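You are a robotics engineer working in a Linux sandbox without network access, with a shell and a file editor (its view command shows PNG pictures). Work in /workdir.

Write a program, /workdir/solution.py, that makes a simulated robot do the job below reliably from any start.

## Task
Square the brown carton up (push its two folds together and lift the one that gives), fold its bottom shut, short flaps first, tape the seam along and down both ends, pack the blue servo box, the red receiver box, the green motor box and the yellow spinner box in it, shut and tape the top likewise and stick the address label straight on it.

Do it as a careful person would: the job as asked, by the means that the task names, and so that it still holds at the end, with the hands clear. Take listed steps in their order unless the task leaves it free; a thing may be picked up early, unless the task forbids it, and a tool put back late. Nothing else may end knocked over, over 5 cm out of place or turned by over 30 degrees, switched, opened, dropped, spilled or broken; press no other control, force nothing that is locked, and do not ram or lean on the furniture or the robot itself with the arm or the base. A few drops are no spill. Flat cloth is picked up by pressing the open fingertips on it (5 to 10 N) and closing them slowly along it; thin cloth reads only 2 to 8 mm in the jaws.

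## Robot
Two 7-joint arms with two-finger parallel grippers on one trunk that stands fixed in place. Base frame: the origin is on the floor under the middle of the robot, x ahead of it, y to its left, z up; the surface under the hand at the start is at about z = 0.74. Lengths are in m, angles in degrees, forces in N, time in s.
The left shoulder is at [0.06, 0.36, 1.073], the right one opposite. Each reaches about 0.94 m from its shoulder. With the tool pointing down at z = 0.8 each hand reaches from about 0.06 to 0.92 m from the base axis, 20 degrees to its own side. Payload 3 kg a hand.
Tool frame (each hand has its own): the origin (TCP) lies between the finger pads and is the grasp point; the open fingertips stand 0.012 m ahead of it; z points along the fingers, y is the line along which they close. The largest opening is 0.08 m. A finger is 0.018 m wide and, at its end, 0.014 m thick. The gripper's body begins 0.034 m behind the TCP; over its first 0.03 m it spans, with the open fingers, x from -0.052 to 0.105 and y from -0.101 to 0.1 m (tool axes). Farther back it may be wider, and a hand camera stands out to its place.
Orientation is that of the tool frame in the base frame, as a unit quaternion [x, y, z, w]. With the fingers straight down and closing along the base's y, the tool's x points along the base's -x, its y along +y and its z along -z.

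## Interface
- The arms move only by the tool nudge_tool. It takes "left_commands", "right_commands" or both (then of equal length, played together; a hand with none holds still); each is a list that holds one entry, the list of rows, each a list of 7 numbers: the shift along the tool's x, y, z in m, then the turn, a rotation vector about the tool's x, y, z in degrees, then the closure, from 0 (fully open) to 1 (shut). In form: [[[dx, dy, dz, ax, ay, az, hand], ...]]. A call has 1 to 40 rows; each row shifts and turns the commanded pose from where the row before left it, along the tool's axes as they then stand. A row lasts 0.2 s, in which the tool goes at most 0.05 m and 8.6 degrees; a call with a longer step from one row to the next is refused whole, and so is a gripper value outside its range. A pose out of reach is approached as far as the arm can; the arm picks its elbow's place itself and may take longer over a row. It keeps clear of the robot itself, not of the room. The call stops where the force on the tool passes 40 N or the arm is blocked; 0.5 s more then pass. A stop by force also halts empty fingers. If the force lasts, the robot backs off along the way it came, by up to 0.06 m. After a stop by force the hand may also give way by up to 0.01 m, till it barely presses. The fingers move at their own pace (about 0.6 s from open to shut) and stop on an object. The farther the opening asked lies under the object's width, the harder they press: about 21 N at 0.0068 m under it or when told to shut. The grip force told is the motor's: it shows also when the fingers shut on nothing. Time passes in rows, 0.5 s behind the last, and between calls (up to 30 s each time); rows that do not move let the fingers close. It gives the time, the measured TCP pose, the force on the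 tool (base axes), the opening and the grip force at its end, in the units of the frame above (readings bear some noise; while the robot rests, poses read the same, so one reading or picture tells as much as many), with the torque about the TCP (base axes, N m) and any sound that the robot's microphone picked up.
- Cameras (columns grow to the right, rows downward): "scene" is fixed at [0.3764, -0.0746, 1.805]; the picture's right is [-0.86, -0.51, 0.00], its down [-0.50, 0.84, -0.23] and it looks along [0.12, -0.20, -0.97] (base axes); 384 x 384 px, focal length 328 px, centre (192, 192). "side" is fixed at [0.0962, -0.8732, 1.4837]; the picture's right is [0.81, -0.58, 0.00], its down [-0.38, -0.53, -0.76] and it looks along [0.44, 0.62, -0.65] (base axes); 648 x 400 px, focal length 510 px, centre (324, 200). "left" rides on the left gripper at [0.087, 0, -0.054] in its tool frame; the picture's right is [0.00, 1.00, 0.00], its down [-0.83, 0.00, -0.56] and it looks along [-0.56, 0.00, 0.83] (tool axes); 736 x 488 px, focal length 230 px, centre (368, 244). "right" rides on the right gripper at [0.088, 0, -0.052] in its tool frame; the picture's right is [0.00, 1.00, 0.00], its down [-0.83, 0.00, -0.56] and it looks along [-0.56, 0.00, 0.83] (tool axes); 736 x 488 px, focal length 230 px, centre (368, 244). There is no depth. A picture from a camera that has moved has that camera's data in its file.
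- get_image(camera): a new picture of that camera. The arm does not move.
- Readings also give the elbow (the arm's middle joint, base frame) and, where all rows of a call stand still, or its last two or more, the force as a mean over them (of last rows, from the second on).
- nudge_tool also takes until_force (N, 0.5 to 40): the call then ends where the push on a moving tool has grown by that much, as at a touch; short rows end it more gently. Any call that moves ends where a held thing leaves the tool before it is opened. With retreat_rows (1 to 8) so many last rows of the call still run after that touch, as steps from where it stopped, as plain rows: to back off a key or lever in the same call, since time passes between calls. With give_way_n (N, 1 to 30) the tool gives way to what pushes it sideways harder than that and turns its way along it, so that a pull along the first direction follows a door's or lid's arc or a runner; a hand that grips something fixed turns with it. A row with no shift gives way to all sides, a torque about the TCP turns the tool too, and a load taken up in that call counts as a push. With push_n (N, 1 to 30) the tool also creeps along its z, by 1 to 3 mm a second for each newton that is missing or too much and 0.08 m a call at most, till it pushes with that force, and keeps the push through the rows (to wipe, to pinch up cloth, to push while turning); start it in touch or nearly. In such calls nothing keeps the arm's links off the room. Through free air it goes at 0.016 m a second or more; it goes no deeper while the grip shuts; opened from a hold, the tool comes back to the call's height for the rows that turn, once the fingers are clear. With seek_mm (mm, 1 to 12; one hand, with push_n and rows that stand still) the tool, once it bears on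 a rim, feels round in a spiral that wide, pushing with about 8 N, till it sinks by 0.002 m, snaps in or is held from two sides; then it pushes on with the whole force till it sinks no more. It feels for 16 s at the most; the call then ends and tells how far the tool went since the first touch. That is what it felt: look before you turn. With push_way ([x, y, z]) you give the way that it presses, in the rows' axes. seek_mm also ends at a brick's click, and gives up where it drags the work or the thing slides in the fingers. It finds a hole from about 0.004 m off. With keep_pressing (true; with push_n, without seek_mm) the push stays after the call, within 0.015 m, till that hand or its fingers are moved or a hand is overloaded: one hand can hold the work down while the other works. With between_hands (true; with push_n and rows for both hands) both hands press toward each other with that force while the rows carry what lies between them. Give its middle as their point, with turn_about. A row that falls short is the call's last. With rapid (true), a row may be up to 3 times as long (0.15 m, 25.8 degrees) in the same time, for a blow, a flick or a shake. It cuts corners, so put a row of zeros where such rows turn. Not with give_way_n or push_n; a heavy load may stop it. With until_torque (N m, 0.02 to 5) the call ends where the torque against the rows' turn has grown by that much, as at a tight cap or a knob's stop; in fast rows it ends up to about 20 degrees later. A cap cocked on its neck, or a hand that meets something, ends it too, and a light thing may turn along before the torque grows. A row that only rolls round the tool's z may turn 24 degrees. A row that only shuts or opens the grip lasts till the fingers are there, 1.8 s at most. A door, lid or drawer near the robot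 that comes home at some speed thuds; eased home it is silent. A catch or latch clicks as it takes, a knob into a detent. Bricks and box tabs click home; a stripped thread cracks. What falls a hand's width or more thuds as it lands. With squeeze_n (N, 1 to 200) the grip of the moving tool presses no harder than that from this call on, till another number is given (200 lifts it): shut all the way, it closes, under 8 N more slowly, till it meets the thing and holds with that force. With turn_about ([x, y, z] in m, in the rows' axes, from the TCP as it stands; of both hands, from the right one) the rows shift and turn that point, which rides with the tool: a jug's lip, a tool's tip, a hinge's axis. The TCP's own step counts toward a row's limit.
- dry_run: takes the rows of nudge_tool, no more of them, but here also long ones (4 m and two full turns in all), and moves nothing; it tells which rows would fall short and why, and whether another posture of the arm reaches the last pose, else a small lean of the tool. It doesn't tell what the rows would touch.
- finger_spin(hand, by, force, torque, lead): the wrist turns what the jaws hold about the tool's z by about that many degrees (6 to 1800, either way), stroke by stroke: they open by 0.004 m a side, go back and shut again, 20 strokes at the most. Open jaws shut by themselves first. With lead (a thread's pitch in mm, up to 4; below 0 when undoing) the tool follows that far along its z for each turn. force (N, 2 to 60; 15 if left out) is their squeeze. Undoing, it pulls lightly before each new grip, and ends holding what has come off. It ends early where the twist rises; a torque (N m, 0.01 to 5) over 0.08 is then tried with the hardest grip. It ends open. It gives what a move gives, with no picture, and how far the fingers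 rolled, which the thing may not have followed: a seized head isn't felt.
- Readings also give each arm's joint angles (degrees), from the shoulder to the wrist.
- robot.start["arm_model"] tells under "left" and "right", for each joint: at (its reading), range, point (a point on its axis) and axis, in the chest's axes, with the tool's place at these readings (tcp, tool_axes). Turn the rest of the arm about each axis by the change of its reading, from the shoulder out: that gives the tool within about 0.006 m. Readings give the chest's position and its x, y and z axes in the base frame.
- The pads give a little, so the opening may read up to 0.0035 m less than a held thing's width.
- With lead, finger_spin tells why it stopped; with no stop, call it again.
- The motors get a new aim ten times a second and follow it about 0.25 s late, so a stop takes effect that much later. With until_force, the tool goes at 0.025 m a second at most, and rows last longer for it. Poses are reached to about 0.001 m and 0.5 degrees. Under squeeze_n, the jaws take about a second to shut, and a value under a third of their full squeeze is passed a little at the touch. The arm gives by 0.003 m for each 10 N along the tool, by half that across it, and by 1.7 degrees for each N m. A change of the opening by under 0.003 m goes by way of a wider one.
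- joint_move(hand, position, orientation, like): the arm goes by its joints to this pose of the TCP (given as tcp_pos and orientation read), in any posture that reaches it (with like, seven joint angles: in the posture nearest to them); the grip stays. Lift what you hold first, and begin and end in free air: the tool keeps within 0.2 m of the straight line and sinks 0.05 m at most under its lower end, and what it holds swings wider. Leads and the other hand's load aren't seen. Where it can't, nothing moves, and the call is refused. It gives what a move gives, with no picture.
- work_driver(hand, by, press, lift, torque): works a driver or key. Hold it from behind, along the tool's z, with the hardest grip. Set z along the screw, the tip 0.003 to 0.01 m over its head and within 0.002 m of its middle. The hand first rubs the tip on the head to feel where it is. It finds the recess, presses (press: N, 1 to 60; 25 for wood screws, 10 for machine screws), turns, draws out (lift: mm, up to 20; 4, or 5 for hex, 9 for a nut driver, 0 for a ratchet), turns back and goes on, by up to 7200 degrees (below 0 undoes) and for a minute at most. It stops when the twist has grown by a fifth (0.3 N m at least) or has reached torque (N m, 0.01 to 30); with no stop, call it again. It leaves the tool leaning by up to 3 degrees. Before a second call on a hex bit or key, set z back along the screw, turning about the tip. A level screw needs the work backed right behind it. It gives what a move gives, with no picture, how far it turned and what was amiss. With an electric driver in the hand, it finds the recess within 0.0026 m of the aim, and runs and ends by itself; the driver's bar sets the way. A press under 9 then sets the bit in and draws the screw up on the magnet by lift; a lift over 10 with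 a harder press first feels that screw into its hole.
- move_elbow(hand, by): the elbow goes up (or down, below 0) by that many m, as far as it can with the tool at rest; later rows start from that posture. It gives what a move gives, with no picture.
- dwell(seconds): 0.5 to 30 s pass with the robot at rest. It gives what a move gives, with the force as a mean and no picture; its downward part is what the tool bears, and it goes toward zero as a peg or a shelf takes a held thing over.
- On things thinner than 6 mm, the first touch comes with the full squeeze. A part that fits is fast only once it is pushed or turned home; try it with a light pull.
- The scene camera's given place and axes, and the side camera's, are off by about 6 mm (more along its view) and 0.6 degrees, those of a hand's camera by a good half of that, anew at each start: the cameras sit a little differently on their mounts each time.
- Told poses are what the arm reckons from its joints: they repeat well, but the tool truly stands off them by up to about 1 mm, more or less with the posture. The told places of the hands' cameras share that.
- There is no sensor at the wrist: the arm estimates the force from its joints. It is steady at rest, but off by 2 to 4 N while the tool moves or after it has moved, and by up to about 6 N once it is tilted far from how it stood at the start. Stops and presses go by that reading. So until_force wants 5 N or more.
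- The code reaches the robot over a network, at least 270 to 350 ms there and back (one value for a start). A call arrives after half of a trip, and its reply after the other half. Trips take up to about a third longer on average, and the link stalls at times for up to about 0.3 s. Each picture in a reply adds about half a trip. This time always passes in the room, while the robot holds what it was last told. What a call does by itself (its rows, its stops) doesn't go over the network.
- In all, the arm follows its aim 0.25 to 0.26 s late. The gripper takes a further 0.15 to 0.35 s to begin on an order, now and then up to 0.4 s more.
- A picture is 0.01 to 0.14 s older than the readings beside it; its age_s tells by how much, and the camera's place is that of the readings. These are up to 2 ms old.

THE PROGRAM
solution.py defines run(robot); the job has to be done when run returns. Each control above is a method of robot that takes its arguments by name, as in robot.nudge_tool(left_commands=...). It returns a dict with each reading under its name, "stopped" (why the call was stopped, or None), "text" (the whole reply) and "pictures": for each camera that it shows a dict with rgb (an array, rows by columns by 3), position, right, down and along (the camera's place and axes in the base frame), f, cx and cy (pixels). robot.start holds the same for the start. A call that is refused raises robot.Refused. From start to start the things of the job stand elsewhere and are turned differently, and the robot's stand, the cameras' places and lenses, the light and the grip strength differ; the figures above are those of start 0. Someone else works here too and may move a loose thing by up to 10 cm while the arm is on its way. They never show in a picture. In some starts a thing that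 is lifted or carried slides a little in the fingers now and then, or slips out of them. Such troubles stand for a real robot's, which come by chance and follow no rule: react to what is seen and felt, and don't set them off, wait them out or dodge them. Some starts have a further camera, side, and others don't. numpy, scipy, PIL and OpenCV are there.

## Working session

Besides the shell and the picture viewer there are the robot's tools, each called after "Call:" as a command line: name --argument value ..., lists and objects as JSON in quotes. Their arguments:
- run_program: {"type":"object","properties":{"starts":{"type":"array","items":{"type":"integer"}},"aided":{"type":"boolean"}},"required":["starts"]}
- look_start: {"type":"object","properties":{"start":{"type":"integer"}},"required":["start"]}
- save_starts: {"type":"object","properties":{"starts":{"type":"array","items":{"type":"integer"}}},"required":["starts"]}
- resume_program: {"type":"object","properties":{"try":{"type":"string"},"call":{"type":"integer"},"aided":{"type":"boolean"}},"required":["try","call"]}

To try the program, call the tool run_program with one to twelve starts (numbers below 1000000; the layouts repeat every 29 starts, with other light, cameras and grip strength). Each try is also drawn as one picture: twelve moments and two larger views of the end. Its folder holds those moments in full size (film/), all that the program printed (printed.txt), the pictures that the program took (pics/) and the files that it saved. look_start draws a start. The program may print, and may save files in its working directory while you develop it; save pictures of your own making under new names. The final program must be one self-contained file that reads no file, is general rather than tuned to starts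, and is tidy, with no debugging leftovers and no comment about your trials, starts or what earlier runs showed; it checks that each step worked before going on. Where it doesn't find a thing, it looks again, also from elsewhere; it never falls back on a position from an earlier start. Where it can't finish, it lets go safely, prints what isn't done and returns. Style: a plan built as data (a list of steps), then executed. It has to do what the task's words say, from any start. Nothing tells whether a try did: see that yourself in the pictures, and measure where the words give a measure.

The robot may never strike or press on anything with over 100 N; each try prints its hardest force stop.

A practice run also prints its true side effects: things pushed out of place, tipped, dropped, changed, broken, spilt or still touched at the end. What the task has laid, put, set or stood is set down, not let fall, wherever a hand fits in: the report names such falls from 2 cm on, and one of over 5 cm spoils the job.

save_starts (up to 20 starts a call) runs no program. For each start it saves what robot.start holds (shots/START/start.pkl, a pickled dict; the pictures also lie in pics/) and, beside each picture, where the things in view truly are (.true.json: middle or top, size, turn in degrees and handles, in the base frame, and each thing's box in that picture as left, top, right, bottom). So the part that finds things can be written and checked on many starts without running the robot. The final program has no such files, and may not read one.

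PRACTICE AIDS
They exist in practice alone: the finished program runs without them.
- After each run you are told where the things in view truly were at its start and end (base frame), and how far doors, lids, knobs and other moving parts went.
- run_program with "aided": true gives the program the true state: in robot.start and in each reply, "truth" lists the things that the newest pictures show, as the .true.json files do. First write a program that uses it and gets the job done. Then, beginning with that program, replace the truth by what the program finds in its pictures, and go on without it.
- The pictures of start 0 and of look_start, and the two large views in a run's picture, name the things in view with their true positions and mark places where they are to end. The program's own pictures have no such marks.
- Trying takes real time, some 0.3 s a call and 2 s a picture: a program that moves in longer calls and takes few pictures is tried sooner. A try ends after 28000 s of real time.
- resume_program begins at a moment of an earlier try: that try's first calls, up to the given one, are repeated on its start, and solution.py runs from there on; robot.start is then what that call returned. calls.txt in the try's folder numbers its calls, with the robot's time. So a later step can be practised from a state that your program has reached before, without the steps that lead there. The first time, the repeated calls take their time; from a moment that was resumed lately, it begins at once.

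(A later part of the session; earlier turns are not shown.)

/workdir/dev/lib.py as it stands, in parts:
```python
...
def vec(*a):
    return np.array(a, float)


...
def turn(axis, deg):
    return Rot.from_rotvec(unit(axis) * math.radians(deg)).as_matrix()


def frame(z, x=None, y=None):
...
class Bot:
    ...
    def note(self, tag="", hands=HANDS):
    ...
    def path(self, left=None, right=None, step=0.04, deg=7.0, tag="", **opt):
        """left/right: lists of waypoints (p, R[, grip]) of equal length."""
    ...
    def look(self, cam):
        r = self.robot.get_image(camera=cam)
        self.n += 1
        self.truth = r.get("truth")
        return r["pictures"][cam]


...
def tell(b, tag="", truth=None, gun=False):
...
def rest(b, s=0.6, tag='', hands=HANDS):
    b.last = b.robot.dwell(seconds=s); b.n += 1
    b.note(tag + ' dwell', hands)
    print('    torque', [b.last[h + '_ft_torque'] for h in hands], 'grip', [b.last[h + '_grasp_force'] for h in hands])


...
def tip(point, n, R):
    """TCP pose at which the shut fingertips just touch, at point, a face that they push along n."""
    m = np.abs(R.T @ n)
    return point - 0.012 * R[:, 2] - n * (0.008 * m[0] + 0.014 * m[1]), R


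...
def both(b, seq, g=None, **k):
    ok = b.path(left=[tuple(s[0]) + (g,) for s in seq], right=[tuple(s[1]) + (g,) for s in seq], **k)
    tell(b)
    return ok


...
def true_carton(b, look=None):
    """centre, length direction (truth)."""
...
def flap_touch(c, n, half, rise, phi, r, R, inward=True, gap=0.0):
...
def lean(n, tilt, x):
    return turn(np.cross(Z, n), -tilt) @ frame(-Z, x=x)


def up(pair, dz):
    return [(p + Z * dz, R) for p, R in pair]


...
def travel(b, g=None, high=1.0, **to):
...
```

View /workdir/runs/035_start10/film.png

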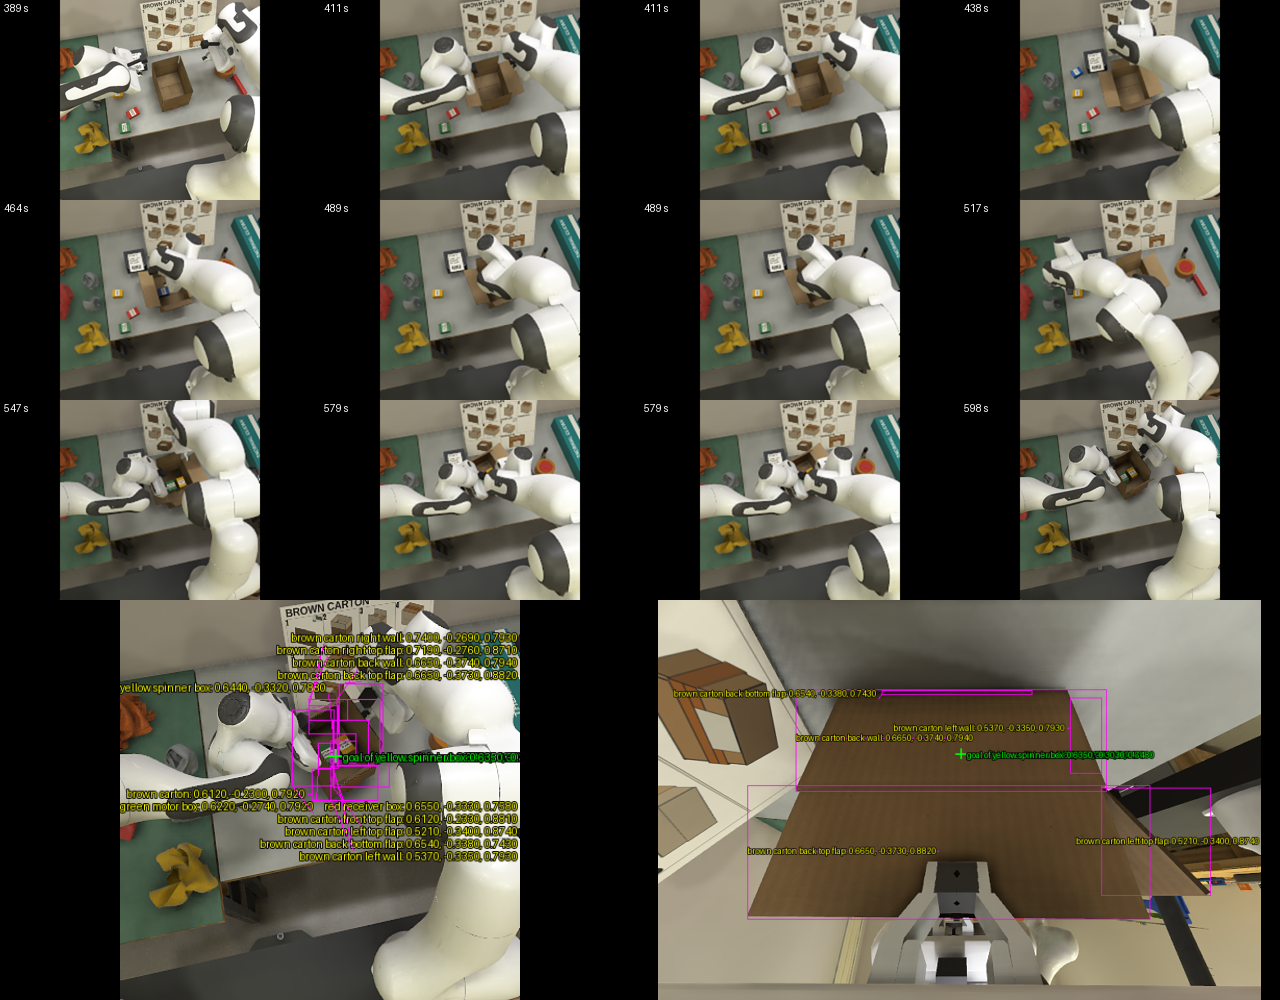

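```bash
cd /workdir; for f in e2 e6 e7 e8b e9 e10; do echo "#### $f"; cat dev/$f.py; done
```

```text
#### e2

def run(robot):
    b = Bot(robot)
    RL = frame(-Z, x=Y); RR = turn(X,-12)@frame(-Z, x=-Y)
    fl = vec(0.538,-0.164,TABLE); fr = vec(0.538,-0.524,TABLE)
    def lf(d,t=8,up=0.0005):
        R=turn(X,-t)@RL
        return fl-Y*d+R@vec(0.008,0,-0.012)+Z*(0.016*math.sin(math.radians(t))+up),R
    def arc(a,d,up=0.0):
        a=math.radians(a); return fr+Y*d+vec(0,0.15*(1-math.cos(a)),0.15*math.sin(a))+vec(0,-0.002,0.001+up)+RR@vec(0.008,0,-0.012),RR
    b.path(left=[lf(-0.012,up=0.12)], right=[arc(0,-0.012,0.12)+(1,)])
    b.path(left=[lf(-0.012,up=0.01)+(1,),lf(-0.012)], right=[arc(0,-0.012,0.01),arc(0,-0.012)],step=0.02)
    b.path(left=[lf(0.002)], right=[arc(0,0.002)],step=0.003)
    b.path(right=[arc(6,0.002)],step=0.003); tell(b)
    for d in [0.004,0.006,0.008]:
        b.path(left=[lf(d)], right=[arc(6,d)],step=0.003); tell(b)
    b.path(left=[lf(0.006),lf(0.005),lf(0.004),lf(0.003)], right=[arc(12,0.006),arc(18,0.005),arc(24,0.004),arc(30,0.003)],step=0.005)
    tell(b)
    a0=30
    for a,t in [(45,10),(60,25),(75,28),(90,28)]:
        b.path(left=[lf(0.002,t)],right=[arc(a0,0.002)],tag='tilt')
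        b.path(right=[arc(t,0.002) for t in np.linspace(a0,a,5)[1:]],tag=f'a{a}'); a0=a
        tell(b)
    b.look('side'); b.look('scene')
    b.path(right=[arc(t,0.002) for t in np.linspace(90,60,10)[1:]],tag=f'back'); tell(b)
    b.look('side')
#### e6

def run(robot):
    b = Bot(robot); tell(b)
    R0=frame(-Z, x=-Y)
    def fin(C,lean,over=0.008):
        R=turn(X,-lean)@R0
        return C+R@vec(0.008,0,-0.012+over),R
    c=thing(b.last['truth'],'brown carton')
    B=vec(0.538,c['centre'][1]-0.105,TABLE+0.006)
    def C(th,dr=0.0):
        a=math.radians(th); return B+(0.15+dr)*vec(0,-math.cos(a),math.sin(a))+vec(0,-0.002,0.002)
    b.path(right=[fin(C(106),12,0.003),fin(C(106),30,0.008)],step=0.004,deg=3); tell(b)
    b.path(right=[fin(C(108,-0.003),30)],step=0.002); tell(b)
    pl,Rl=b.cmd['left']
    b.path(left=[(pl+vec(0,0.03,0.06),Rl),(vec(0.5,0.1,1.0),Rl)],step=0.02); tell(b)
    b.look('side')
    for a0,a1 in ((108,120),(120,135),(135,148)):
        b.path(right=[fin(C(t,-0.003),30) for t in np.linspace(a0,a1,6)[1:]],tag=str(a1)); tell(b)
    b.look('side')
    b.path(right=[fin(C(t,-0.001),30) for t in np.linspace(148,120,12)[1:]],tag='back'); tell(b)
    b.path(right=[fin(C(t,0.003),30) for t in np.linspace(120,100,10)[1:]],tag='back'); tell(b)
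    b.path(right=[fin(C(t,0.006),30) for t in np.linspace(100,70,10)[1:]],tag='back'); tell(b)
    b.go('right',b.cmd['right'][0]+vec(0,-0.05,0.05))
    b.look('side'); tell(b,'',b.truth)
#### e7

def run(robot):
    b = Bot(robot); tell(b)
    def both(seq,**k):
        ok=b.path(left=[s[0]+(1,) for s in seq],right=[s[1]+(1,) for s in seq],**k)
        print('    qL',b.last['left_joint angles'],'qR',b.last['right_joint angles']); tell(b)
        return ok
    c=vec(0.538,-0.314,0.818); a=Y; H=0.108
    m=c+Z*0.03
    both([spit(m+Z*0.12,a,H+0.03,35,0),spit(m,a,H+0.03,35,0)])
    both([spit(m,a,H+0.005,35,0),spit(m,a,H-0.003,35,0)],step=0.005)
    both([spit(m+Z*0.03,a,H-0.003,35,0),spit(m+Z*0.1,a,H-0.003,10,0)],step=0.01,deg=3)
    b.look('side')
    both([spit(m+Z*0.1,a,H-0.003,10,r) for r in np.linspace(0,90,20)[1:]])
    b.look('side')
    e=vec(c[0]+0.03,c[1],0.8655)
    both([spit(e+Z*0.02,a,H-0.003,15,90),spit(e,a,H-0.003,15,90)],step=0.005)
    both([spit(e,a,H+0.005,15,90),spit(e,a,H+0.05,15,90)],step=0.004)
    b.look('side'); tell(b,'',b.truth)
#### e8b

def run(robot):
    b = Bot(robot); tell(b)
    c=vec(0.5525,-0.314,0.866); a=Y
    def press(phi,r,tilt=18,up=0.0):
        out=[]
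        for s in (1,-1):
            n=-s*a
            hinge=c+s*a*0.1065+Z*0.047
            R=turn(np.cross(Z,n),-tilt)@frame(-Z,x=-X)
            f=math.radians(phi); d=Z*math.cos(f)+n*math.sin(f); o=Z*math.sin(f)-n*math.cos(f)
            w=R[:,1]*np.sign(R[:,1]@n)
            P=hinge+d*r+o*0.002+Z*up
            edges=[0.012*R[:,2]+w*k for k in (0.04,0.054)]
            e=min(edges,key=lambda e:e@o)
            out.append((P-(0.012*R[:,2]+w*0.047)-o*((e-(0.012*R[:,2]+w*0.047))@o),R))
        return out
    def ang(): print('    ==',now(b,'left bottom flap'),now(b,'right bottom flap'))
    def cycle(top,hold,back=5):
        both(b,[press(p,0.04) for p in range(70,top+1,5)]); ang()
        while hold>0:
            b.last=robot.dwell(seconds=min(hold,30)); hold-=30
        b.note(); ang()
        both(b,[press(p,0.04) for p in np.arange(top,64,-back)]); ang()
    cycle(140,0); cycle(140,10); cycle(140,60); cycle(155,2); cycle(140,0,2)
#### e9

def run(robot):
    b = Bot(robot); tell(b)
    c=vec(0.553,-0.314,0.866); c2=vec(0.57,-0.30,0.866)
    R=frame(-Z,x=-Y); P=c+vec(-0.0768,0,0.108)
    b.path(left=[(b.cmd['left'][0]+Z*0.12,None)],right=[(b.cmd['right'][0]+Z*0.12,None)])
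    b.path(left=[(vec(0.5,0.05,1.08),DOWN)])
    b.path(right=[(P+Z*0.06,R,0.6),(P,R,0.6),(P,R,1)],step=0.03); tell(b)
    b.path(right=[(P+Z*0.015,R)],step=0.005); tell(b)
    seq=[(c+(c2-c)*k+turn(Z,-90*k)@(P-c)+Z*0.015,turn(Z,-90*k)@R) for k in np.linspace(0,1,16)[1:]]
    p,R=seq[-1]
    b.path(right=seq+[(p-Z*0.008,R),(p-Z*0.015,R)]); tell(b)
    b.path(right=[(None,None,0.6),(p+Z*0.06,R,0.6)]); tell(b)
    c=c2; a=Y
    def press(phi,r,tilt=30,up=0.0):
        out=[]
        for s in (1,-1):
            n=-s*a
            hinge=c+s*a*0.0765+Z*0.0505
            R=turn(np.cross(Z,n),-tilt)@frame(-Z,x=-n)
            f=math.radians(phi); d=Z*math.cos(f)+n*math.sin(f); o=Z*math.sin(f)-n*math.cos(f)
            out.append(tip(hinge+d*r+o*0.002+Z*up,-o,R))
        return out
    both(b,[press(-25,0.06,up=0.06),press(-25,0.06)],g=1); joints(b)
    if not both(b,[press(p,0.06-0.02*max(p,0)/90) for p in range(-20,61,5)]): return
    if not both(b,[press(p,0.045) for p in range(65,96,5)]): return
    b.last=robot.dwell(seconds=6); b.look('side')
    both(b,[press(p,0.045) for p in range(90,39,-5)]+[press(30,0.06,up=0.06)])
    b.look('side'); tell(b,'',b.truth)
    # hold
    top=c[2]+0.0505+0.002
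    Rh=turn(Z,-40)@turn(Y,-30)@DOWN
    Ph=vec(c[0]-0.06,c[1],top)
    def hold(up): return tip(Ph+Z*up,-Z,Rh)+(0.45,)
    M=turn(Z,10); roller=vec(0.582,-0.66,0.769)+M@vec(0.1415,-0.0505,0)
    p,R=gun_tool(roller,M)
    b.path(right=[(vec(0.5,-0.6,1.0),R,0.3)])
    b.path(left=[hold(0.08)]); b.path(left=[hold(0.01),hold(-0.003)],step=0.008); tell(b); joints(b)
    b.path(right=[(p+Z*0.08,R,0.3),(p,R,0.3),(p,R,1)],step=0.025)
    b.path(right=[(p+Z*0.03,R,1)],step=0.006)
    b.path(right=[(p+Z*0.25,R,1)],step=0.03); joints(b)
    b.look('side'); tell(b,'',b.truth,1)
#### e10

def run(robot):
    b = Bot(robot)
    c=vec(0.568,-0.309,0.9187); t=turn(Z,2)@-X; H=0.1085; r=0.012; a=np.cross(t,Z)
    def G(s,z,al): return gun_tool(c+t*s+Z*z,gun_axes(t,al))
    def g(seq,**k):
        ok=b.path(right=[G(*s) for s in seq],**k); return ok
    p,R=b.cmd['left']; b.path(left=[(p-Z*0.003,R)])
    g([(-H-0.05,0.06,100),(-H-0.03,-0.06,112)],step=0.03,deg=5)
    g([(-H-r-0.004,-0.06,112),(-H-r+0.009,-0.06,112)],step=0.003)
    g([(-H-r+0.009,-0.03,112)],step=0.006)
    g([(-H-r+0.009,-0.003,112)],step=0.006)
    g([(-H-r+0.009,0.004,112),(-H-r+0.009,0.008,110),(-H+0.002,0.009,100)],step=0.003)
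    g([(-H+0.07,0.009,85)],step=0.006,deg=3); tell(b)
    R2=turn(t,50)@frame(-Z,x=a)
    def side(up,out=0): return tip(c+a*(0.058+out)+Z*up,-Z,R2)+(1,)
    p,R=b.cmd['left']
    b.path(left=[(p+Z*0.02,R),(p+Z*0.04+a*0.08,R),side(0.03,0.03),side(0.01),side(0.003),side(-0.004)],step=0.02)
    g([(0.04,0.009,80),(H-0.03,0.008,70),(H,0.008,60)],step=0.008,deg=3)
    g([(H+r+0.003,0.008,55),(H+r+0.003,-0.004,20)],step=0.004,deg=4); joints(b)
    g([(H+r-0.005,-0.006,20)],step=0.003)
    g([(H+r-0.005,-0.03,20)],step=0.006)
    g([(H+r-0.005,-0.06,20)],step=0.006); joints(b); tell(b)
    g([(H+r+0.004,-0.062,25),(H+r+0.006,-0.062,55)],step=0.004,deg=3)
    g([(H+r+0.05,-0.062,55)],step=0.006)
    g([(H+r+0.06,0.05,62)],step=0.02)
    p,R=b.cmd['left']
    M=turn(Z,10); roller=vec(0.582,-0.66,0.769)+M@vec(0.1415,-0.0505,0)
    pg,Rg=gun_tool(roller,M)
    b.path(left=[(p+Z*0.03+a*0.02,R),(p+Z*0.1+a*0.15,R)],step=0.02); tell(b)
    b.path(right=[(vec(0.42,-0.55,1.15),None),(pg+Z*0.25,Rg),(pg+Z*0.02,Rg)],step=0.03)
    b.path(right=[(pg,Rg),(pg,Rg,0.3),(pg+Z*0.15,Rg)],step=0.006)
    b.path(left=[view(c+vec(-0.2,0.1,0.05),c+vec(-0.1,0,-0.03),X)],right=[view(c+vec(0.2,-0.08,0.05),c+vec(0.1,0,-0.03),-X-Y)])
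    b.look('left'); b.look('right'); b.look('side'); tell(b,'',b.truth,1)
```

```bash
cd /workdir; for f in e12 e14 e17; do echo "#### $f"; cat dev/$f.py; done; cat dev/pic.py; cat dev/mk.sh; cat dev/mont.py; cat dev/lay.py
```

```text
#### e12

def run(robot):
    b = Bot(robot); tell(b)
    c=vec(0.5695,-0.304,0.866); a=turn(Z,3)@Y; H=0.0785
    m=c-Z*0.015
    pl,Rl=b.cmd['left']; pr,Rr=b.cmd['right']
    b.path(left=[(pl+vec(0,0.08,0.12),None,1)],right=[(pr+vec(0,-0.05,0.15),None,1)])
    b.path(left=[(vec(0.5,-0.05,1.08),DOWN)],right=[(vec(0.55,-0.5,1.08),DOWN)]); joints(b)
    both(b,[spit(m+Z*0.2,a,H+0.08,70,0),spit(m+Z*0.2,a,H+0.08,40,-45),spit(m+Z*0.15,a,H+0.04,35,-90)],g=1); joints(b)
    both(b,[spit(m,a,H+0.02,35,-90)]); joints(b)
    both(b,[spit(m,a,H+0.005,35,-90),spit(m,a,H-0.003,35,-90)],step=0.005)
    both(b,[spit(m+Z*0.03,a,H-0.003,35,-90),spit(m+Z*0.11,a,H-0.003,10,-90)],step=0.01,deg=3); joints(b)
    b.look('side')
    both(b,[spit(m+Z*0.11,a,H-0.003,10,r) for r in np.linspace(-90,0,15)[1:]]); joints(b)
    b.look('side')
    both(b,[spit(m+Z*0.11,a,H-0.003,10,r) for r in np.linspace(0,90,15)[1:]]); joints(b)
    b.look('side')
    e=vec(c[0]-0.01,c[1],TABLE+0.0527+0.015)
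    both(b,[spit(e+Z*0.08,a,H-0.003,28,90),spit(e+Z*0.01,a,H-0.003,28,90)],step=0.01,deg=3)
    both(b,[spit(e,a,H-0.003,28,90)],step=0.004); joints(b)
    b.look('side')
    both(b,[spit(e,a,H+0.005,28,90),spit(e+Z*0.02,a,H+0.04,28,90),spit(e+Z*0.2,a,H+0.06,50,90)],step=0.01)
    b.look('side'); tell(b,'',b.truth)
#### e14

def run(robot):
    b = Bot(robot); tell(b)
    c=vec(0.558,-0.304,0.792); a=turn(Z,3)@Y; t=np.cross(a,Z)
    def splay(phi,r,tilt=25,gap=0.0):
        return [flap_touch(c,n,0.0765,0.0505,phi,r,lean(n,tilt,-n),False,gap) for n in (-a,a)]
    b.path(left=[(vec(0.5,-0.05,1.08),DOWN)],right=[(vec(0.55,-0.5,1.08),DOWN)])
    if not both(b,[up(splay(0,0.06,gap=0.006),0.08)],g=1): return
    if not both(b,[splay(0,0.062,gap=0.006)],step=0.02): return
    if not both(b,[splay(p,0.06-0.015*max(0,-p-60)/65,25-15*max(0,-p-60)/65) for p in range(0,-126,-5)]): return
    rest(b,2)
    both(b,[splay(p,0.045,10) for p in range(-115,-54,10)]+[up(splay(-55,0.045,15),0.12)])
    # Y2
    P=c-t*0.1068+Z*0.105; R=frame(-Z,x=-a)
    b.path(left=[(vec(0.45,0.05,1.1),None),(vec(0.35,0.35,1.1),DOWN)],right=[(P+Z*0.1,R,0.5),(P+Z*0.06,R,0.5)]); joints(b)
    b.path(right=[(P,R,0.5),(P,R,1),(P,R,1),(P+Z*0.004,R,1)],step=0.02); tell(b)
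    c2=vec(0.56,-0.31,0.792)
    seq=[(c+(c2-c)*k+turn(Z,87*k)@(P-c)+Z*0.004,turn(Z,87*k)@R) for k in np.linspace(0,1,16)[1:]]
    p,R=seq[-1]
    b.path(right=seq+[(p-Z*0.004,R)]); tell(b); joints(b)
    b.path(right=[(None,None,0.5),(None,None,0.5),(p+Z*0.1,R,0.5)]); tell(b)
    c,t=true_carton(b,'side'); t=t*np.sign(t[1]); print(c,t)
    def pack(p,yaw,h,w,along,spot,side,z):
        R=turn(Z,yaw)@DOWN
        tcp=side*0.044 if abs(spot)>0.01 else side*0.012
        off=side*(spot-tcp)
        P=vec(p[0],p[1],TABLE+h-0.009+0.012)+R[:,0]*off
        g=1-min(0.08,w+0.025)/0.08
        b.path(right=[(vec(P[0],P[1],1.02),R,g),(P+Z*0.06,R,g),(P,R,g),(P,R,1),(P,R,1),(P+Z*0.04,R,1),(vec(P[0],P[1],1.0),R,1)],step=0.035)
        R=frame(-Z,x=-side*t); P=c+t*tcp
        b.path(right=[(vec(P[0],P[1],1.0),R),(vec(P[0],P[1],z+0.02),R)]); 
        b.path(right=[(vec(P[0],P[1],z),R)],step=0.004,until_force=20); tell(b)
        g=1-(w+0.006)/0.08
        b.path(right=[(None,None,g),(None,None,g),(None,None,g),(vec(P[0],P[1],1.0),R,g)]); 
        print([(x['name'][:4],x['centre'],x['yaw'],x['tilt']) for x in b.last['truth'] if x['name'].endswith(' box')])
    pack((0.733,-0.023),24-90+180-180,0.028,0.045,0.06,0.061,1,0.808)
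    pack((0.469,-0.076),19,0.024,0.065,0.042,-0.053,-1,0.808)
    pack((0.393,-0.022),-1,0.04,0.055,0.048,0,1,0.808)
    pack((0.595,-0.012),-9,0.036,0.055,0.04,0,1,0.8235)
    b.look('side'); b.look('right')
#### e17

def run(robot):
    b = Bot(robot)
    c=vec(0.558,-0.304,0.792); a=turn(Z,3)@Y; t=np.cross(a,Z)
    def splay(phi,r,tilt=25,gap=0.0):
        return [flap_touch(c,n,0.0765,0.0505,phi,r,lean(n,tilt,-n),False,gap) for n in (-a,a)]
    l,r=up(splay(0,0.06,gap=0.006),0.08)
    b.path(left=[(vec(0.5,-0.05,1.08),DOWN)],right=[(vec(0.55,-0.5,1.08),DOWN)])
    if not travel(b,1,left=l,right=r): return
    if not both(b,[splay(0,0.062,gap=0.006)],step=0.02): return
    if not both(b,[splay(p,0.06-0.015*max(0,-p-60)/65,25-15*max(0,-p-60)/65) for p in range(0,-126,-5)]): return
    rest(b,2)
    both(b,[splay(p,0.045,10) for p in range(-115,-54,10)]+[up(splay(-55,0.045,15),0.08)])
    # pin
    Rp=lean(-a,35,a)
    pin=lambda dz:(c+a*0.0765+Z*(0.0525+dz)-0.004*Rp[:,2]+(Z*0.0+a*0.0)+Rp[:,0]*-0.009,Rp,0.0)
    def pin(dz):
        return tip(c+a*0.076+Z*(0.0525+dz),-Z,Rp)+(0.0,)
    b.path(left=[pin(0.03),pin(0.008)],step=0.02); b.path(left=[pin(-0.006)],step=0.004); tell(b)
    b.look('side')
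    for n,top in ((t,-75),(-t,-25)):
        R=turn(t,8)@frame(-Z,x=-a)
        S=lambda phi,gap=0:flap_touch(c,n,0.1065,0.047,phi,0.06,R,False,gap)
        p,_=S(0,0.008)
        travel(b,1,right=(p+Z*0.03,R),high=0.95)
        b.path(right=[S(0,0.008)]+[S(p) for p in range(0,top-1,-5)]); tell(b); joints(b)
        b.path(right=[S(p) for p in range(top+10,-19,10)]+[(S(-15)[0]+Z*0.06,R)]); tell(b)
    b.path(left=[pin(0.04)]); tell(b)
    travel(b,left=(vec(0.35,0.35,1.1),DOWN))
    def pack(name,yaw,h,w,side,floor,err,sg=22):
        p={'b':(0.733,-0.023),'r':(0.469,-0.076),'g':(0.393,-0.022),'y':(0.595,-0.012)}[name[0]]
        R=turn(Z,yaw)@DOWN; R=R@turn(Y,sg); assert R[2,0]>0
        P=vec(p[0],p[1],TABLE+h+0.001)
        g=1-min(0.08,w+0.025)/0.08
        if not travel(b,g,right=(P+Z*0.06,R)): return
        if not b.path(right=[(P,R,g),(P,R,1),(P,R,1),(P+Z*0.04,R,1)],step=0.02): return
        c,t=true_carton(b,'side'); a=np.cross(Z,t)
        R=frame(-Z,x=side*a)@turn(Y,22); P=c+a*side*0.032+t*err
        at=lambda z:(vec(P[0],P[1],z),R)
        travel(b,right=at(0.93))
        b.path(right=[at(0.89)],step=0.02)
        b.path(right=[at(floor+h+0.003)],step=0.005,until_force=10)
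        g=1-(w+0.008)/0.08
        b.path(right=[(None,None,g),(None,None,g),at(0.93)],step=0.015); tell(b)
        print([(x['name'][:4],x['centre'],x['yaw'],x['tilt']) for x in b.last['truth'] if x['name'].startswith(name)])
    pack('blue servo box',114,0.028,0.045,1,0.746,0.0)
    pack('red receiver box',19,0.024,0.065,-1,0.747,0.004,10)
    pack('green motor box',-1,0.04,0.055,1,0.774,-0.004)
    pack('yellow spinner box',-9,0.036,0.055,-1,0.771,0.0)
    travel(b,right=view(c+Z*0.3,c,Y))
    b.look('side'); b.look('right')
import json, numpy as np, cv2
from PIL import Image
def load(f):
    f=f[:-4] if f.endswith('.png') else f
    d=json.load(open(f+'.json'))
    for k in ('position','right','down','along'): d[k]=np.array(d[k],float)
    d['rgb']=np.array(Image.open(f+'.png').convert('RGB')); return d
def ray(p,u,v):
    d=p['along']+p['right']*(u-p['cx'])/p['f']+p['down']*(v-p['cy'])/p['f']; return d/np.linalg.norm(d)
def onz(p,u,v,z):
    d=ray(p,u,v); return p['position']+d*(z-p['position'][2])/d[2]
def tri(obs):
    A=np.zeros((3,3));b=np.zeros(3)
    for p,u,v in obs:
        d=ray(p,u,v);M=np.eye(3)-np.outer(d,d);A+=M;b+=M@p['position']
    return np.linalg.solve(A,b)
def proj(p,P):
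    d=np.asarray(P)-p['position']; w=d@p['along']
    return np.stack([p['cx']+p['f']*(d@p['right'])/w,p['cy']+p['f']*(d@p['down'])/w],-1)
def ortho(p,o,a,b,na,nb,res):
    i,j=np.meshgrid(np.arange(na),np.arange(nb))
    P=np.asarray(o)+i[...,None]*res*np.asarray(a)+j[...,None]*res*np.asarray(b)
    uv=(proj(p,P)-0.5).astype(np.float32)
    return cv2.remap(p['rgb'],uv[...,0],uv[...,1],cv2.INTER_CUBIC)
#!/bin/bash
cd /workdir/dev; cat lib.py "$@" > ../solution.py; python3 -m py_compile ../solution.py
#!/usr/bin/env python3
"""mont.py out cols scale files... (file may be file:l,t,r,b crop)"""
import sys
from PIL import Image, ImageDraw
out,cols,sc=sys.argv[1],int(sys.argv[2]),float(sys.argv[3])
ims=[]
for f in sys.argv[4:]:
    crop=None
    if ':' in f: f,c=f.split(':'); crop=tuple(map(int,c.split(',')))
    im=Image.open(f).convert('RGB')
    if crop: im=im.crop(crop)
    im=im.resize((int(im.width*sc),int(im.height*sc)),Image.LANCZOS)
    ImageDraw.Draw(im).text((3,3),f.split('/')[-1],fill=(255,255,0))
    ims.append(im)
w=max(i.width for i in ims);h=max(i.height for i in ims)
W=Image.new('RGB',(w*cols,h*((len(ims)+cols-1)//cols)))
for k,i in enumerate(ims): W.paste(i,((k%cols)*w,(k//cols)*h))
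W.save(out)
import json,glob,numpy as np
def truth(s):
    T={}
    for f in sorted(glob.glob(f'/workdir/shots/{s}/pics/*.true.json')):
        d=json.load(open(f)); d=d if isinstance(d,list) else d.get('things',d)
        for t in d:
            k=t['name']
            if k in T and T[k].get('centre')!=t.get('centre'): k=k+str(t.get('centre'))
            T[k]=t
    return T
```

```bash
cd /workdir; r=runs/035_start10; python3 dev/mont.py /tmp/m.png 2 1.3 $r/film/08_547s.png $r/film/09_579s.png $r/pics/214_side.png:120,0,560,330 $r/pics/234_side.png:120,0,560,330; tail -30 $r/printed.txt | cut -c1-250; grep -n "" $r/calls.txt | tail -30 | cut -c1-200
```

```text
[7] t557 |R 719,-315,905 e0,0,-1 F0,1,-1 w0.0
    qL [19.1, 58.3, 37.1, 86.1, -21.3, 16.0, -28.2] qR [-1.0, 30.9, 3.7, 100.1, 7.8, 50.6, -101.9]
[8] t562 |R 643,-329,871 e3,-2,17 F-5,0,35 w0.0
   T : C[0.56, -0.261, 0.792] y8 t90 Bb=90 Bt=-67 Bw=93 Fb=90 Ft=-71 Lw=87 Rb=90 Rt=67 Rw=87 
[9] t564 |R 647,-330,874 e-3,-4,52 F6,2,7 w13.1 STOP stopped in row 4 (right hand): the force on the tool passed its limit at 42 N (the readings are from after the
   T : C[0.56, -0.258, 0.792] y5 t90 Bt=-67 Bw=93 Fb=90 Ft=-71 Lt=-37 Lw=87 Rb=90 Rt=66 Rw=87 
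[10] dwell t568 |L 563,-260,859 e1,-4,8 F-6,-2,4 w79.6 |R 645,-330,873 e-2,-0,-1 F-0,1,8 w0.2
    torque [[0.21, -0.3, 0.39], [-0.25, 0.44, 0.09]] grip [0.1, 1.0]
[11] t570 |R 647,-331,872 e8,-3,-47 F-0,2,9 w2.7 STOP stopped in row 3 (right hand): the force on the tool passed its limit at 47 N (the readings are from after the
   T : C[0.56, -0.258, 0.792] y4 t90 Bt=-67 Bw=93 Fb=90 Ft=-71 Lt=-37 Lw=87 Rb=90 Rt=66 Rw=87 
[12] t574 |R 402,-367,922 e0,0,-4 F-1,2,0 w0.0
[13] t575 |R 401,-368,882 e-0,-1,-4 F-1,0,2 w0.0
    qL [19.9, 58.8, 36.5, 85.4, -21.7, 15.6, -28.2] qR [-2.9, -11.7, 0.5, 165.2, 16.7, 29.1, -116.3]
[14] t579 |R 498,-350,906 e-12,-2,49 F-0,0,0 w13.9 STOP stopped in row 19 (right hand): the force on the tool passed its limit at 46 N (the readings are from after th
   T : C[0.61, -0.224, 0.792] y18 t90 Bb=90 Bw=93 Fb=90 Ft=-71 Lb=90 Lt=-14 Lw=87 Rb=90 Rt=36 
[15] t580 |R 505,-350,905 e5,0,83 F-2,-0,5 w0.0 STOP stopped in row 2 (right hand): the force on the tool passed its limit at 47 N (the readings are from after the
   T : C[0.61, -0.225, 0.792] y18 t90 Bb=90 Bw=93 Fb=90 Ft=-71 Lb=90 Lt=-14 Lw=87 Rb=90 Rt=36 
[16] dwell t585 |L 567,-259,858 e5,-3,7 F-5,-2,0 w80.0 |R 505,-350,905 e0,0,0 F-2,-0,5 w0.0
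    torque [[0.23, -0.14, 0.56], [-0.14, -0.09, 0.01]] grip [0.0, 0.1]
[17] t586 |R 507,-351,905 e-2,-2,-14 F-3,1,6 w0.0 STOP stopped in row 2 (right hand): the force on the tool passed its limit at 40 N (the readings are from after the
   T : C[0.61, -0.225, 0.792] y18 t90 Bb=90 Bw=93 Fb=90 Ft=-71 Lb=90 Lt=-13 Lw=87 Rb=90 Rt=36 
[18] t588 |L 566,-258,906 e5,-2,7 F-4,-4,-2 w80.0
   T : C[0.61, -0.225, 0.792] y18 t90 Bb=90 Bt=-67 Bw=93 Fb=90 Ft=-71 Lb=90 Lt=-13 Lw=87 Rt=36 
[ 0.637 -0.297  0.792] [0.95105652 0.30901699 0.        ]
[20] t592 |L 590,-141,853 e5,-3,6 F-6,-1,-2 w0.0 |R 687,-456,846 e-2,-0,-1 F0,1,1 w0.0
   T : C[0.61, -0.228, 0.792] y19 t90 Bb=90 Bt=-67 Bw=93 Fb=90 Ft=-71 Lw=87 Rt=36 Rw=87 
[22] t596 |L 611,-206,918 e4,-2,7 F-3,0,-3 w0.0 |R 666,-390,910 e-2,-0,-2 F1,-1,-1 w0.0
   T : C[0.61, -0.228, 0.8] y20 t91 Bb=90 Bt=-1 Bw=93 Fb=90 Ft=-6 Lt=-26 Lw=87 Rt=36 Rw=87 
[23] t598 |L 618,-217,917 e-5,38,40 F-4,2,-2 w1.1 |R 662,-389,908 e11,-49,31 F3,-2,-1 w0.2 STOP stopped in row 6 (left hand): the force on the tool passed its limit at 46 N (the readings are from after the 
   T : C[0.611, -0.23, 0.792] y18 t90 Bb=90 Bt=1 Bw=93 Fb=90 Ft=5 Lt=-26 Lw=87 Rt=36 Rw=87 
157:157 526.1 s nudge_tool
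158:158 527.4 s nudge_tool
159:159 531.6 s nudge_tool
160:160 534.7 s nudge_tool
161:161 539.3 s nudge_tool
162:162 539.7 s get_image
163:163 540.2 s get_image
164:164 540.7 s get_image
165:165 542.3 s nudge_tool
166:166 547.3 s nudge_tool
167:167 548.5 s nudge_tool
168:168 550.1 s nudge_tool
169:169 555.8 s nudge_tool
170:170 557.1 s nudge_tool
171:171 562.1 s nudge_tool
172:172 563.6 s nudge_tool
173:173 568.4 s dwell
174:174 569.6 s nudge_tool
175:175 573.5 s nudge_tool
176:176 574.6 s nudge_tool
177:177 579.2 s nudge_tool
178:178 580.4 s nudge_tool
179:179 585.3 s dwell
180:180 586.5 s nudge_tool
181:181 587.7 s nudge_tool
182:182 588.0 s get_image
183:183 592.0 s nudge_tool
184:184 592.4 s get_image
185:185 596.0 s nudge_tool
186:186 597.9 s nudge_tool
```

View /tmp/m.png

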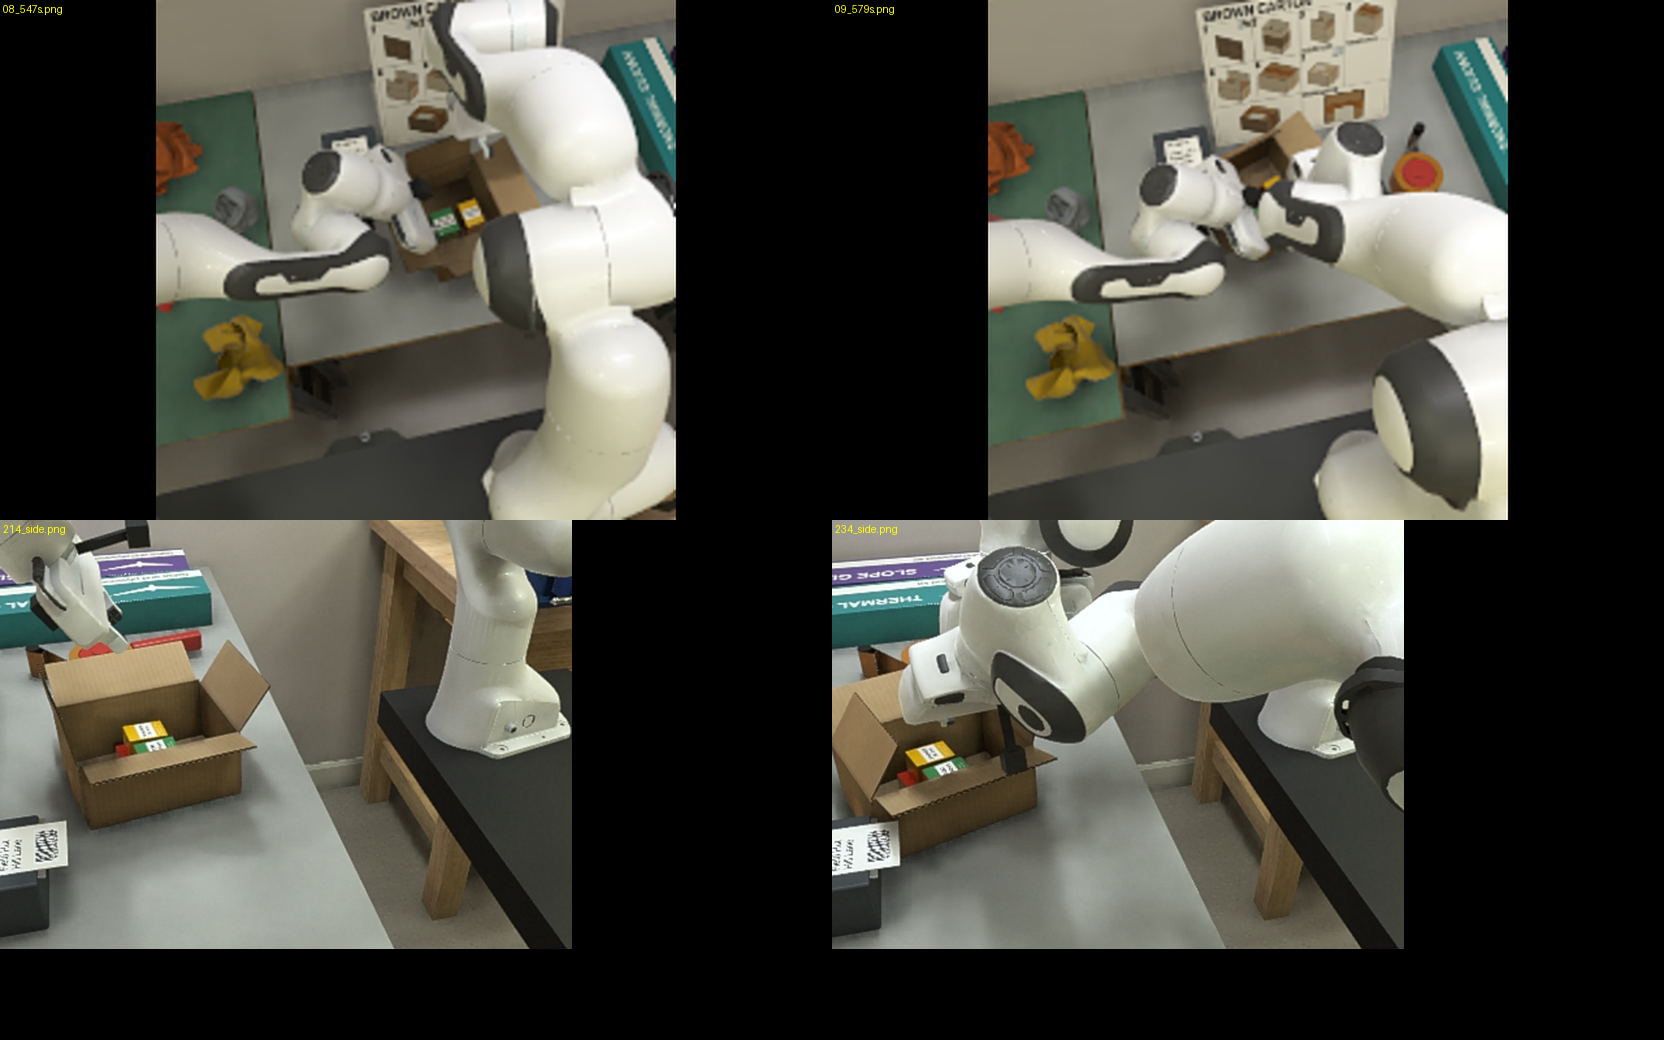

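```bash
cd /workdir/dev; cat > e19.py <<'EOF'

def run(robot):
    b = Bot(robot)
    c,t=true_carton(b,'side'); a=np.cross(Z,t); print(c,t)
    Rp=lean(-a,35,a)
    def pin(dz):
        return tip(c+a*0.076+Z*(0.0525+dz),-Z,Rp)+(1.0,)
    R=turn(t,8)@frame(-Z,x=-a)
    b.path(right=[(b.cmd['right'][0]+vec(0,-0.12,0),None)])
    travel(b,1,left=pin(0.04)[:2])
    b.path(left=[pin(0.008)],step=0.02); b.path(left=[pin(-0.008)],step=0.004); tell(b)
    for n,p0 in ((t,-42),(-t,-15)):
        S=lambda phi,gap=0:flap_touch(c,n,0.1065,0.047,phi,0.058-0.018*min(1,max(phi,0)/90),R,True,gap)
        p,_=S(p0,0.004)
        travel(b,1,right=(p+Z*0.04,R),high=0.95)
        b.path(right=[S(p0,0.004)])
        if not b.path(right=[S(p) for p in range(p0+5,31,5)]): return
        tell(b); b.note()
        if not b.path(right=[S(p) for p in range(35,91,5)]): return
        tell(b); b.note()
        if not b.path(right=[S(p) for p in range(95,156,5)]): return
        tell(b); rest(b,4)
        b.path(right=[S(p) for p in range(150,84,-5)]+[(S(85)[0]+Z*0.06,R)]); tell(b)
    b.path(left=[pin(0.04)]); tell(b)
    c,t=true_carton(b,'side'); a=np.cross(Z,t); print(c,t)
    def press(phi,gap=0):
        return [flap_touch(c,n,0.0765,0.0505,phi,0.06-0.015*min(1,max(phi,0)/60),lean(n,min(50,max(30,-phi-10)),-n),True,gap) for n in (-a,a)]
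    l,r=[(p-n*0.015,R) for (p,R),n in zip(press(-78),(-a,a))]
    travel(b,1,high=0.93,left=l,right=r); tell(b)
    b.look('side')
    if not both(b,[press(p) for p in range(-78,-35,6)]): return
    if not both(b,[press(p) for p in range(-30,1,6)]): return
    if not both(b,[press(p) for p in range(5,61,5)]): return
    if not both(b,[press(p) for p in range(65,96,5)]): return
    rest(b,6); b.look('side')
    both(b,[press(p) for p in range(90,39,-5)]+[up(press(30),0.06)])
    b.look('side'); tell(b,'',b.truth)
EOF
./mk.sh e19.py
```

```text
(no output)
```

Call:
resume_program --try "034_start10" --call 163 --aided true

```text
start 10: the program ran to its end; ended at 626 s after 31 calls; force stops 0; side effects: none; picture: runs/036_start10/film.png
truly, at the start (base frame, m): brown carton middle [0.538, -0.269, 0.742], turned -90.0 degrees; blue servo box middle [0.733, -0.023, 0.754], turned -156.0 degrees; brown carton inside top [0.494, -0.269, 0.818], turned -90.0 degrees; red receiver box middle [0.469, -0.076, 0.752], turned -161.0 degrees; green motor box middle [0.393, -0.022, 0.76], turned -1.0 degrees; yellow spinner box middle [0.595, -0.012, 0.758], turned 171.0 degrees; address label middle [0.743, -0.144, 0.815], turned -90.0 degrees; brown carton back bottom flap middle [0.449, -0.419, 0.751], turned to 0.0 degrees (shut 90.0, open 0.0); brown carton back wall middle [0.538, -0.419, 0.751], turned to 178.0 degrees (shut 90.0, open 0.0); brown carton back top flap middle [0.627, -0.419, 0.751], turned to 0.0 degrees (shut 90.0, open 0.0); grey sock middle [0.705, 0.126, 0.771], its own corners (two of the hem, then the upper outer ends) [[0.659, 0.146, 0.743], [0.695, 0.106, 0.754], [0.713, 0.134, 0.741], [0.73, 0.181, 0.742]],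 the middle of its top edge [0.713, 0.139, 0.83], 22% lying open; red tape gun middle [0.582, -0.66, 0.769], turned 10.0 degrees; grey sock middle [0.561, 0.13, 0.769], its own corners (two of the hem, then the upper outer ends) [[0.535, 0.095, 0.745], [0.59, 0.147, 0.749], [0.548, 0.166, 0.75], [0.593, 0.171, 0.75]], the middle of its top edge [0.559, 0.091, 0.775], 21% lying open; brown carton front bottom flap middle [0.449, -0.269, 0.742], turned to 0.0 degrees (shut 90.0, open 0.0); brown carton left bottom flap middle [0.453, -0.239, 0.748], turned to 0.0 degrees (shut 90.0, open 0.0); brown carton left wall middle [0.538, -0.239, 0.748], turned to 2.0 degrees (shut 90.0, open 0.0)
truly, at the end (base frame, m): brown carton middle [0.56, -0.261, 0.792], turned 9.0 degrees; yellow spinner box middle [0.576, -0.367, 0.787], turned -80.0 degrees; address label middle [0.743, -0.144, 0.815], turned -90.0 degrees; brown carton front top flap middle [0.564, -0.285, 0.873], turned to 39.4 degrees (shut 90.0, open 0.0); brown carton back top flap middle [0.586, -0.387, 0.872], turned to 41.3 degrees (shut 90.0, open 0.0); brown carton left top flap middle [0.507, -0.345, 0.84], turned to 88.4 degrees (shut 90.0, open 0.0); brown carton right top flap middle [0.643, -0.327, 0.84], turned to 88.5 degrees (shut 90.0, open 0.0); brown carton back wall middle [0.59, -0.411, 0.792], turned to 92.5 degrees (shut 90.0, open 0.0); brown carton left wall middle [0.47, -0.353, 0.792], turned to 87.5 degrees (shut 90.0, open 0.0); brown carton right wall middle [0.681, -0.32, 0.792], turned to 87.5 degrees (shut 90.0, open 0.0); brown carton right bottom flap middle [0.643, -0.327, 0.745], turned to 89.7 degrees (shut 90.0, open 0.0); label feeder middle [0.769, -0.144, 0.777], turned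 -90.0 degrees; red tape gun middle [0.587, -0.66, 0.769], turned 10.0 degrees; carton leaflet middle [0.907, -0.434, 0.873], turned -90.0 degrees
truly, parts that move: brown carton back bottom flap turns from 90 (shut) to 0 (open) degrees: 0 at the start, 0 to 90 on the way, 90 at the end; brown carton back wall turns from 90 (shut) to 0 (open) degrees: 178 at the start, 92.5 to 178 on the way, 92.5 at the end; brown carton back top flap turns from 90 (shut) to 0 (open) degrees: 0 at the start, -67.1 to 90.3 on the way, 41.3 at the end; brown carton front bottom flap turns from 90 (shut) to 0 (open) degrees: 0 at the start, 0 to 90.2 on the way, 90 at the end; brown carton left bottom flap turns from 90 (shut) to 0 (open) degrees: 0 at the start, 0 to 90.4 on the way, 90.4 at the end; brown carton left wall turns from 90 (shut) to 0 (open) degrees: 2 at the start, 2 to 87.5 on the way, 87.5 at the end; brown carton right top flap turns from 90 (shut) to 0 (open) degrees: -6.7 at the start, -6.7 to 149.2 on the way, 88.5 at the end; brown carton front top flap turns from 90 (shut) to 0 (open) degrees: -70.7 at the start, -85.8 to 90.3 on the way, 39.4 at the end
4] t580 |R 719,-315,902 e-0,0,-0 F0,0,-0 w0.0
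[15] t583 |R 668,-324,905 e1,-0,1 F6,1,1 w0.0
   T : C[0.56, -0.261, 0.792] y8 t90 Bt=-67 Fb=90 Ft=-86 Lb=90 Lt=87 Lw=88 Rb=90 Rt=27 Rw=88 
[15] t583 |L 562,-255,860 e0,-1,8 F-5,-3,15 w0.0 |R 668,-324,905 e1,-0,1 F6,1,1 w0.0
[16] t586 |R 639,-328,856 e-1,0,1 F-1,-1,6 w0.0
   T : C[0.56, -0.261, 0.792] y8 t90 Bb=90 Bt=-67 Bw=92 Fb=90 Ft=-86 Lt=87 Rb=90 Rt=88 Rw=88 
[16] t586 |L 562,-256,860 e0,-1,8 F-4,-3,15 w0.0 |R 639,-328,856 e-1,0,1 F-1,-1,6 w0.0
[17] t590 |R 650,-326,824 e-0,-0,2 F-0,0,6 w0.0
   T : C[0.56, -0.261, 0.792] y8 t90 Bb=90 Bt=-67 Bw=92 Fb=90 Ft=-86 Lt=87 Rb=90 Rt=149 Rw=88 
[18] dwell t595 |L 562,-256,860 e1,-1,8 F-4,-3,15 w0.0 |R 649,-326,823 e-0,-0,2 F-0,0,6 w0.0
    torque [[0.23, -0.11, 0.38], [-0.28, 0.12, 0.02]] grip [24.1, 23.0]
[19] t599 |R 640,-328,919 e-0,0,0 F1,1,0 w0.0
   T : C[0.56, -0.261, 0.792] y8 t90 Bt=-67 Fb=90 Ft=-86 Lb=90 Lt=87 Lw=88 Rb=90 Rt=88 Rw=88 
[20] t600 |L 561,-255,899 e-1,-0,-1 F-3,-3,-1 w0.0
   T : C[0.56, -0.26, 0.792] y9 t90 Bt=-67 Bw=92 Fb=90 Ft=-71 Lb=90 Lt=87 Lw=88 Rb=90 Rt=88 Rw=88 
[ 0.575  -0.3355  0.792 ] [0.98768834 0.15643447 0.        ]
[22] t604 |L 548,-171,846 e-0,0,-1 F-5,-2,-0 w0.0 |R 601,-500,846 e-0,0,-1 F2,1,1 w0.0
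   T : C[0.56, -0.26, 0.792] y9 t90 Bb=90 Bt=-67 Bw=92 Fb=90 Ft=-71 Lb=90 Lt=87 Lw=88 Rt=88 
[24] t607 |L 554,-210,894 e-1,0,-1 F-3,0,-2 w0.0 |R 594,-462,894 e-1,-0,-1 F1,-1,-1 w0.0
   T : C[0.559, -0.26, 0.792] y9 t90 Bb=90 Bt=-36 Bw=92 Fb=90 Ft=-36 Lb=90 Lt=87 Lw=88 Rt=88 Rw=88 
[25] t609 |L 560,-245,912 e-0,0,-1 F-4,1,-1 w0.0 |R 589,-426,913 e-0,0,-0 F1,-1,-0 w0.0
   T : C[0.56, -0.261, 0.792] y9 t90 Bb=90 Bt=1 Bw=92 Fb=90 Ft=-0 Lt=87 Lw=88 Rt=88 Rw=88 
[26] t612 |L 567,-292,878 e-1,-0,1 F-3,-3,5 w0.0 |R 582,-379,878 e-0,1,1 F-0,1,7 w0.0
   T : C[0.56, -0.261, 0.792] y9 t90 Bb=90 Bt=60 Bw=92 Fb=90 Ft=59 Lt=89 Lw=88 Rt=89 Rw=88 
[27] t614 |L 568,-298,860 e-1,1,4 F-5,3,9 w0.0 |R 581,-373,859 e0,-1,4 F1,-3,11 w0.0
   T : C[0.56, -0.261, 0.792] y9 t90 Bb=90 Bt=90 Bw=92 Fb=90 Ft=90 Lt=90 Lw=88 Rt=90 Rw=88 
[28] dwell t621 |L 568,-298,860 e-1,1,4 F-5,3,10 w0.0 |R 581,-373,859 e0,-1,4 F1,-2,11 w0.0
    torque [[0.29, -0.23, 0.38], [-0.48, 0.17, 0.07]] grip [24.2, 23.6]
[30] t625 |L 564,-276,961 e-1,-1,-1 F-6,-1,-1 w0.0 |R 584,-396,961 e-1,-0,-1 F0,1,-0 w0.0
   T : C[0.56, -0.261, 0.792] y9 t90 Bb=90 Bt=41 Bw=92 Fb=90 Ft=39 Lt=88 Lw=88 Rt=88 Rw=88 
   T : C[0.56, -0.261, 0.792] y9 t90 Bb=90 Bt=41 Bw=92 Fb=90 Ft=39 Lt=88 Lw=88 Rt=88 Rw=88
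```

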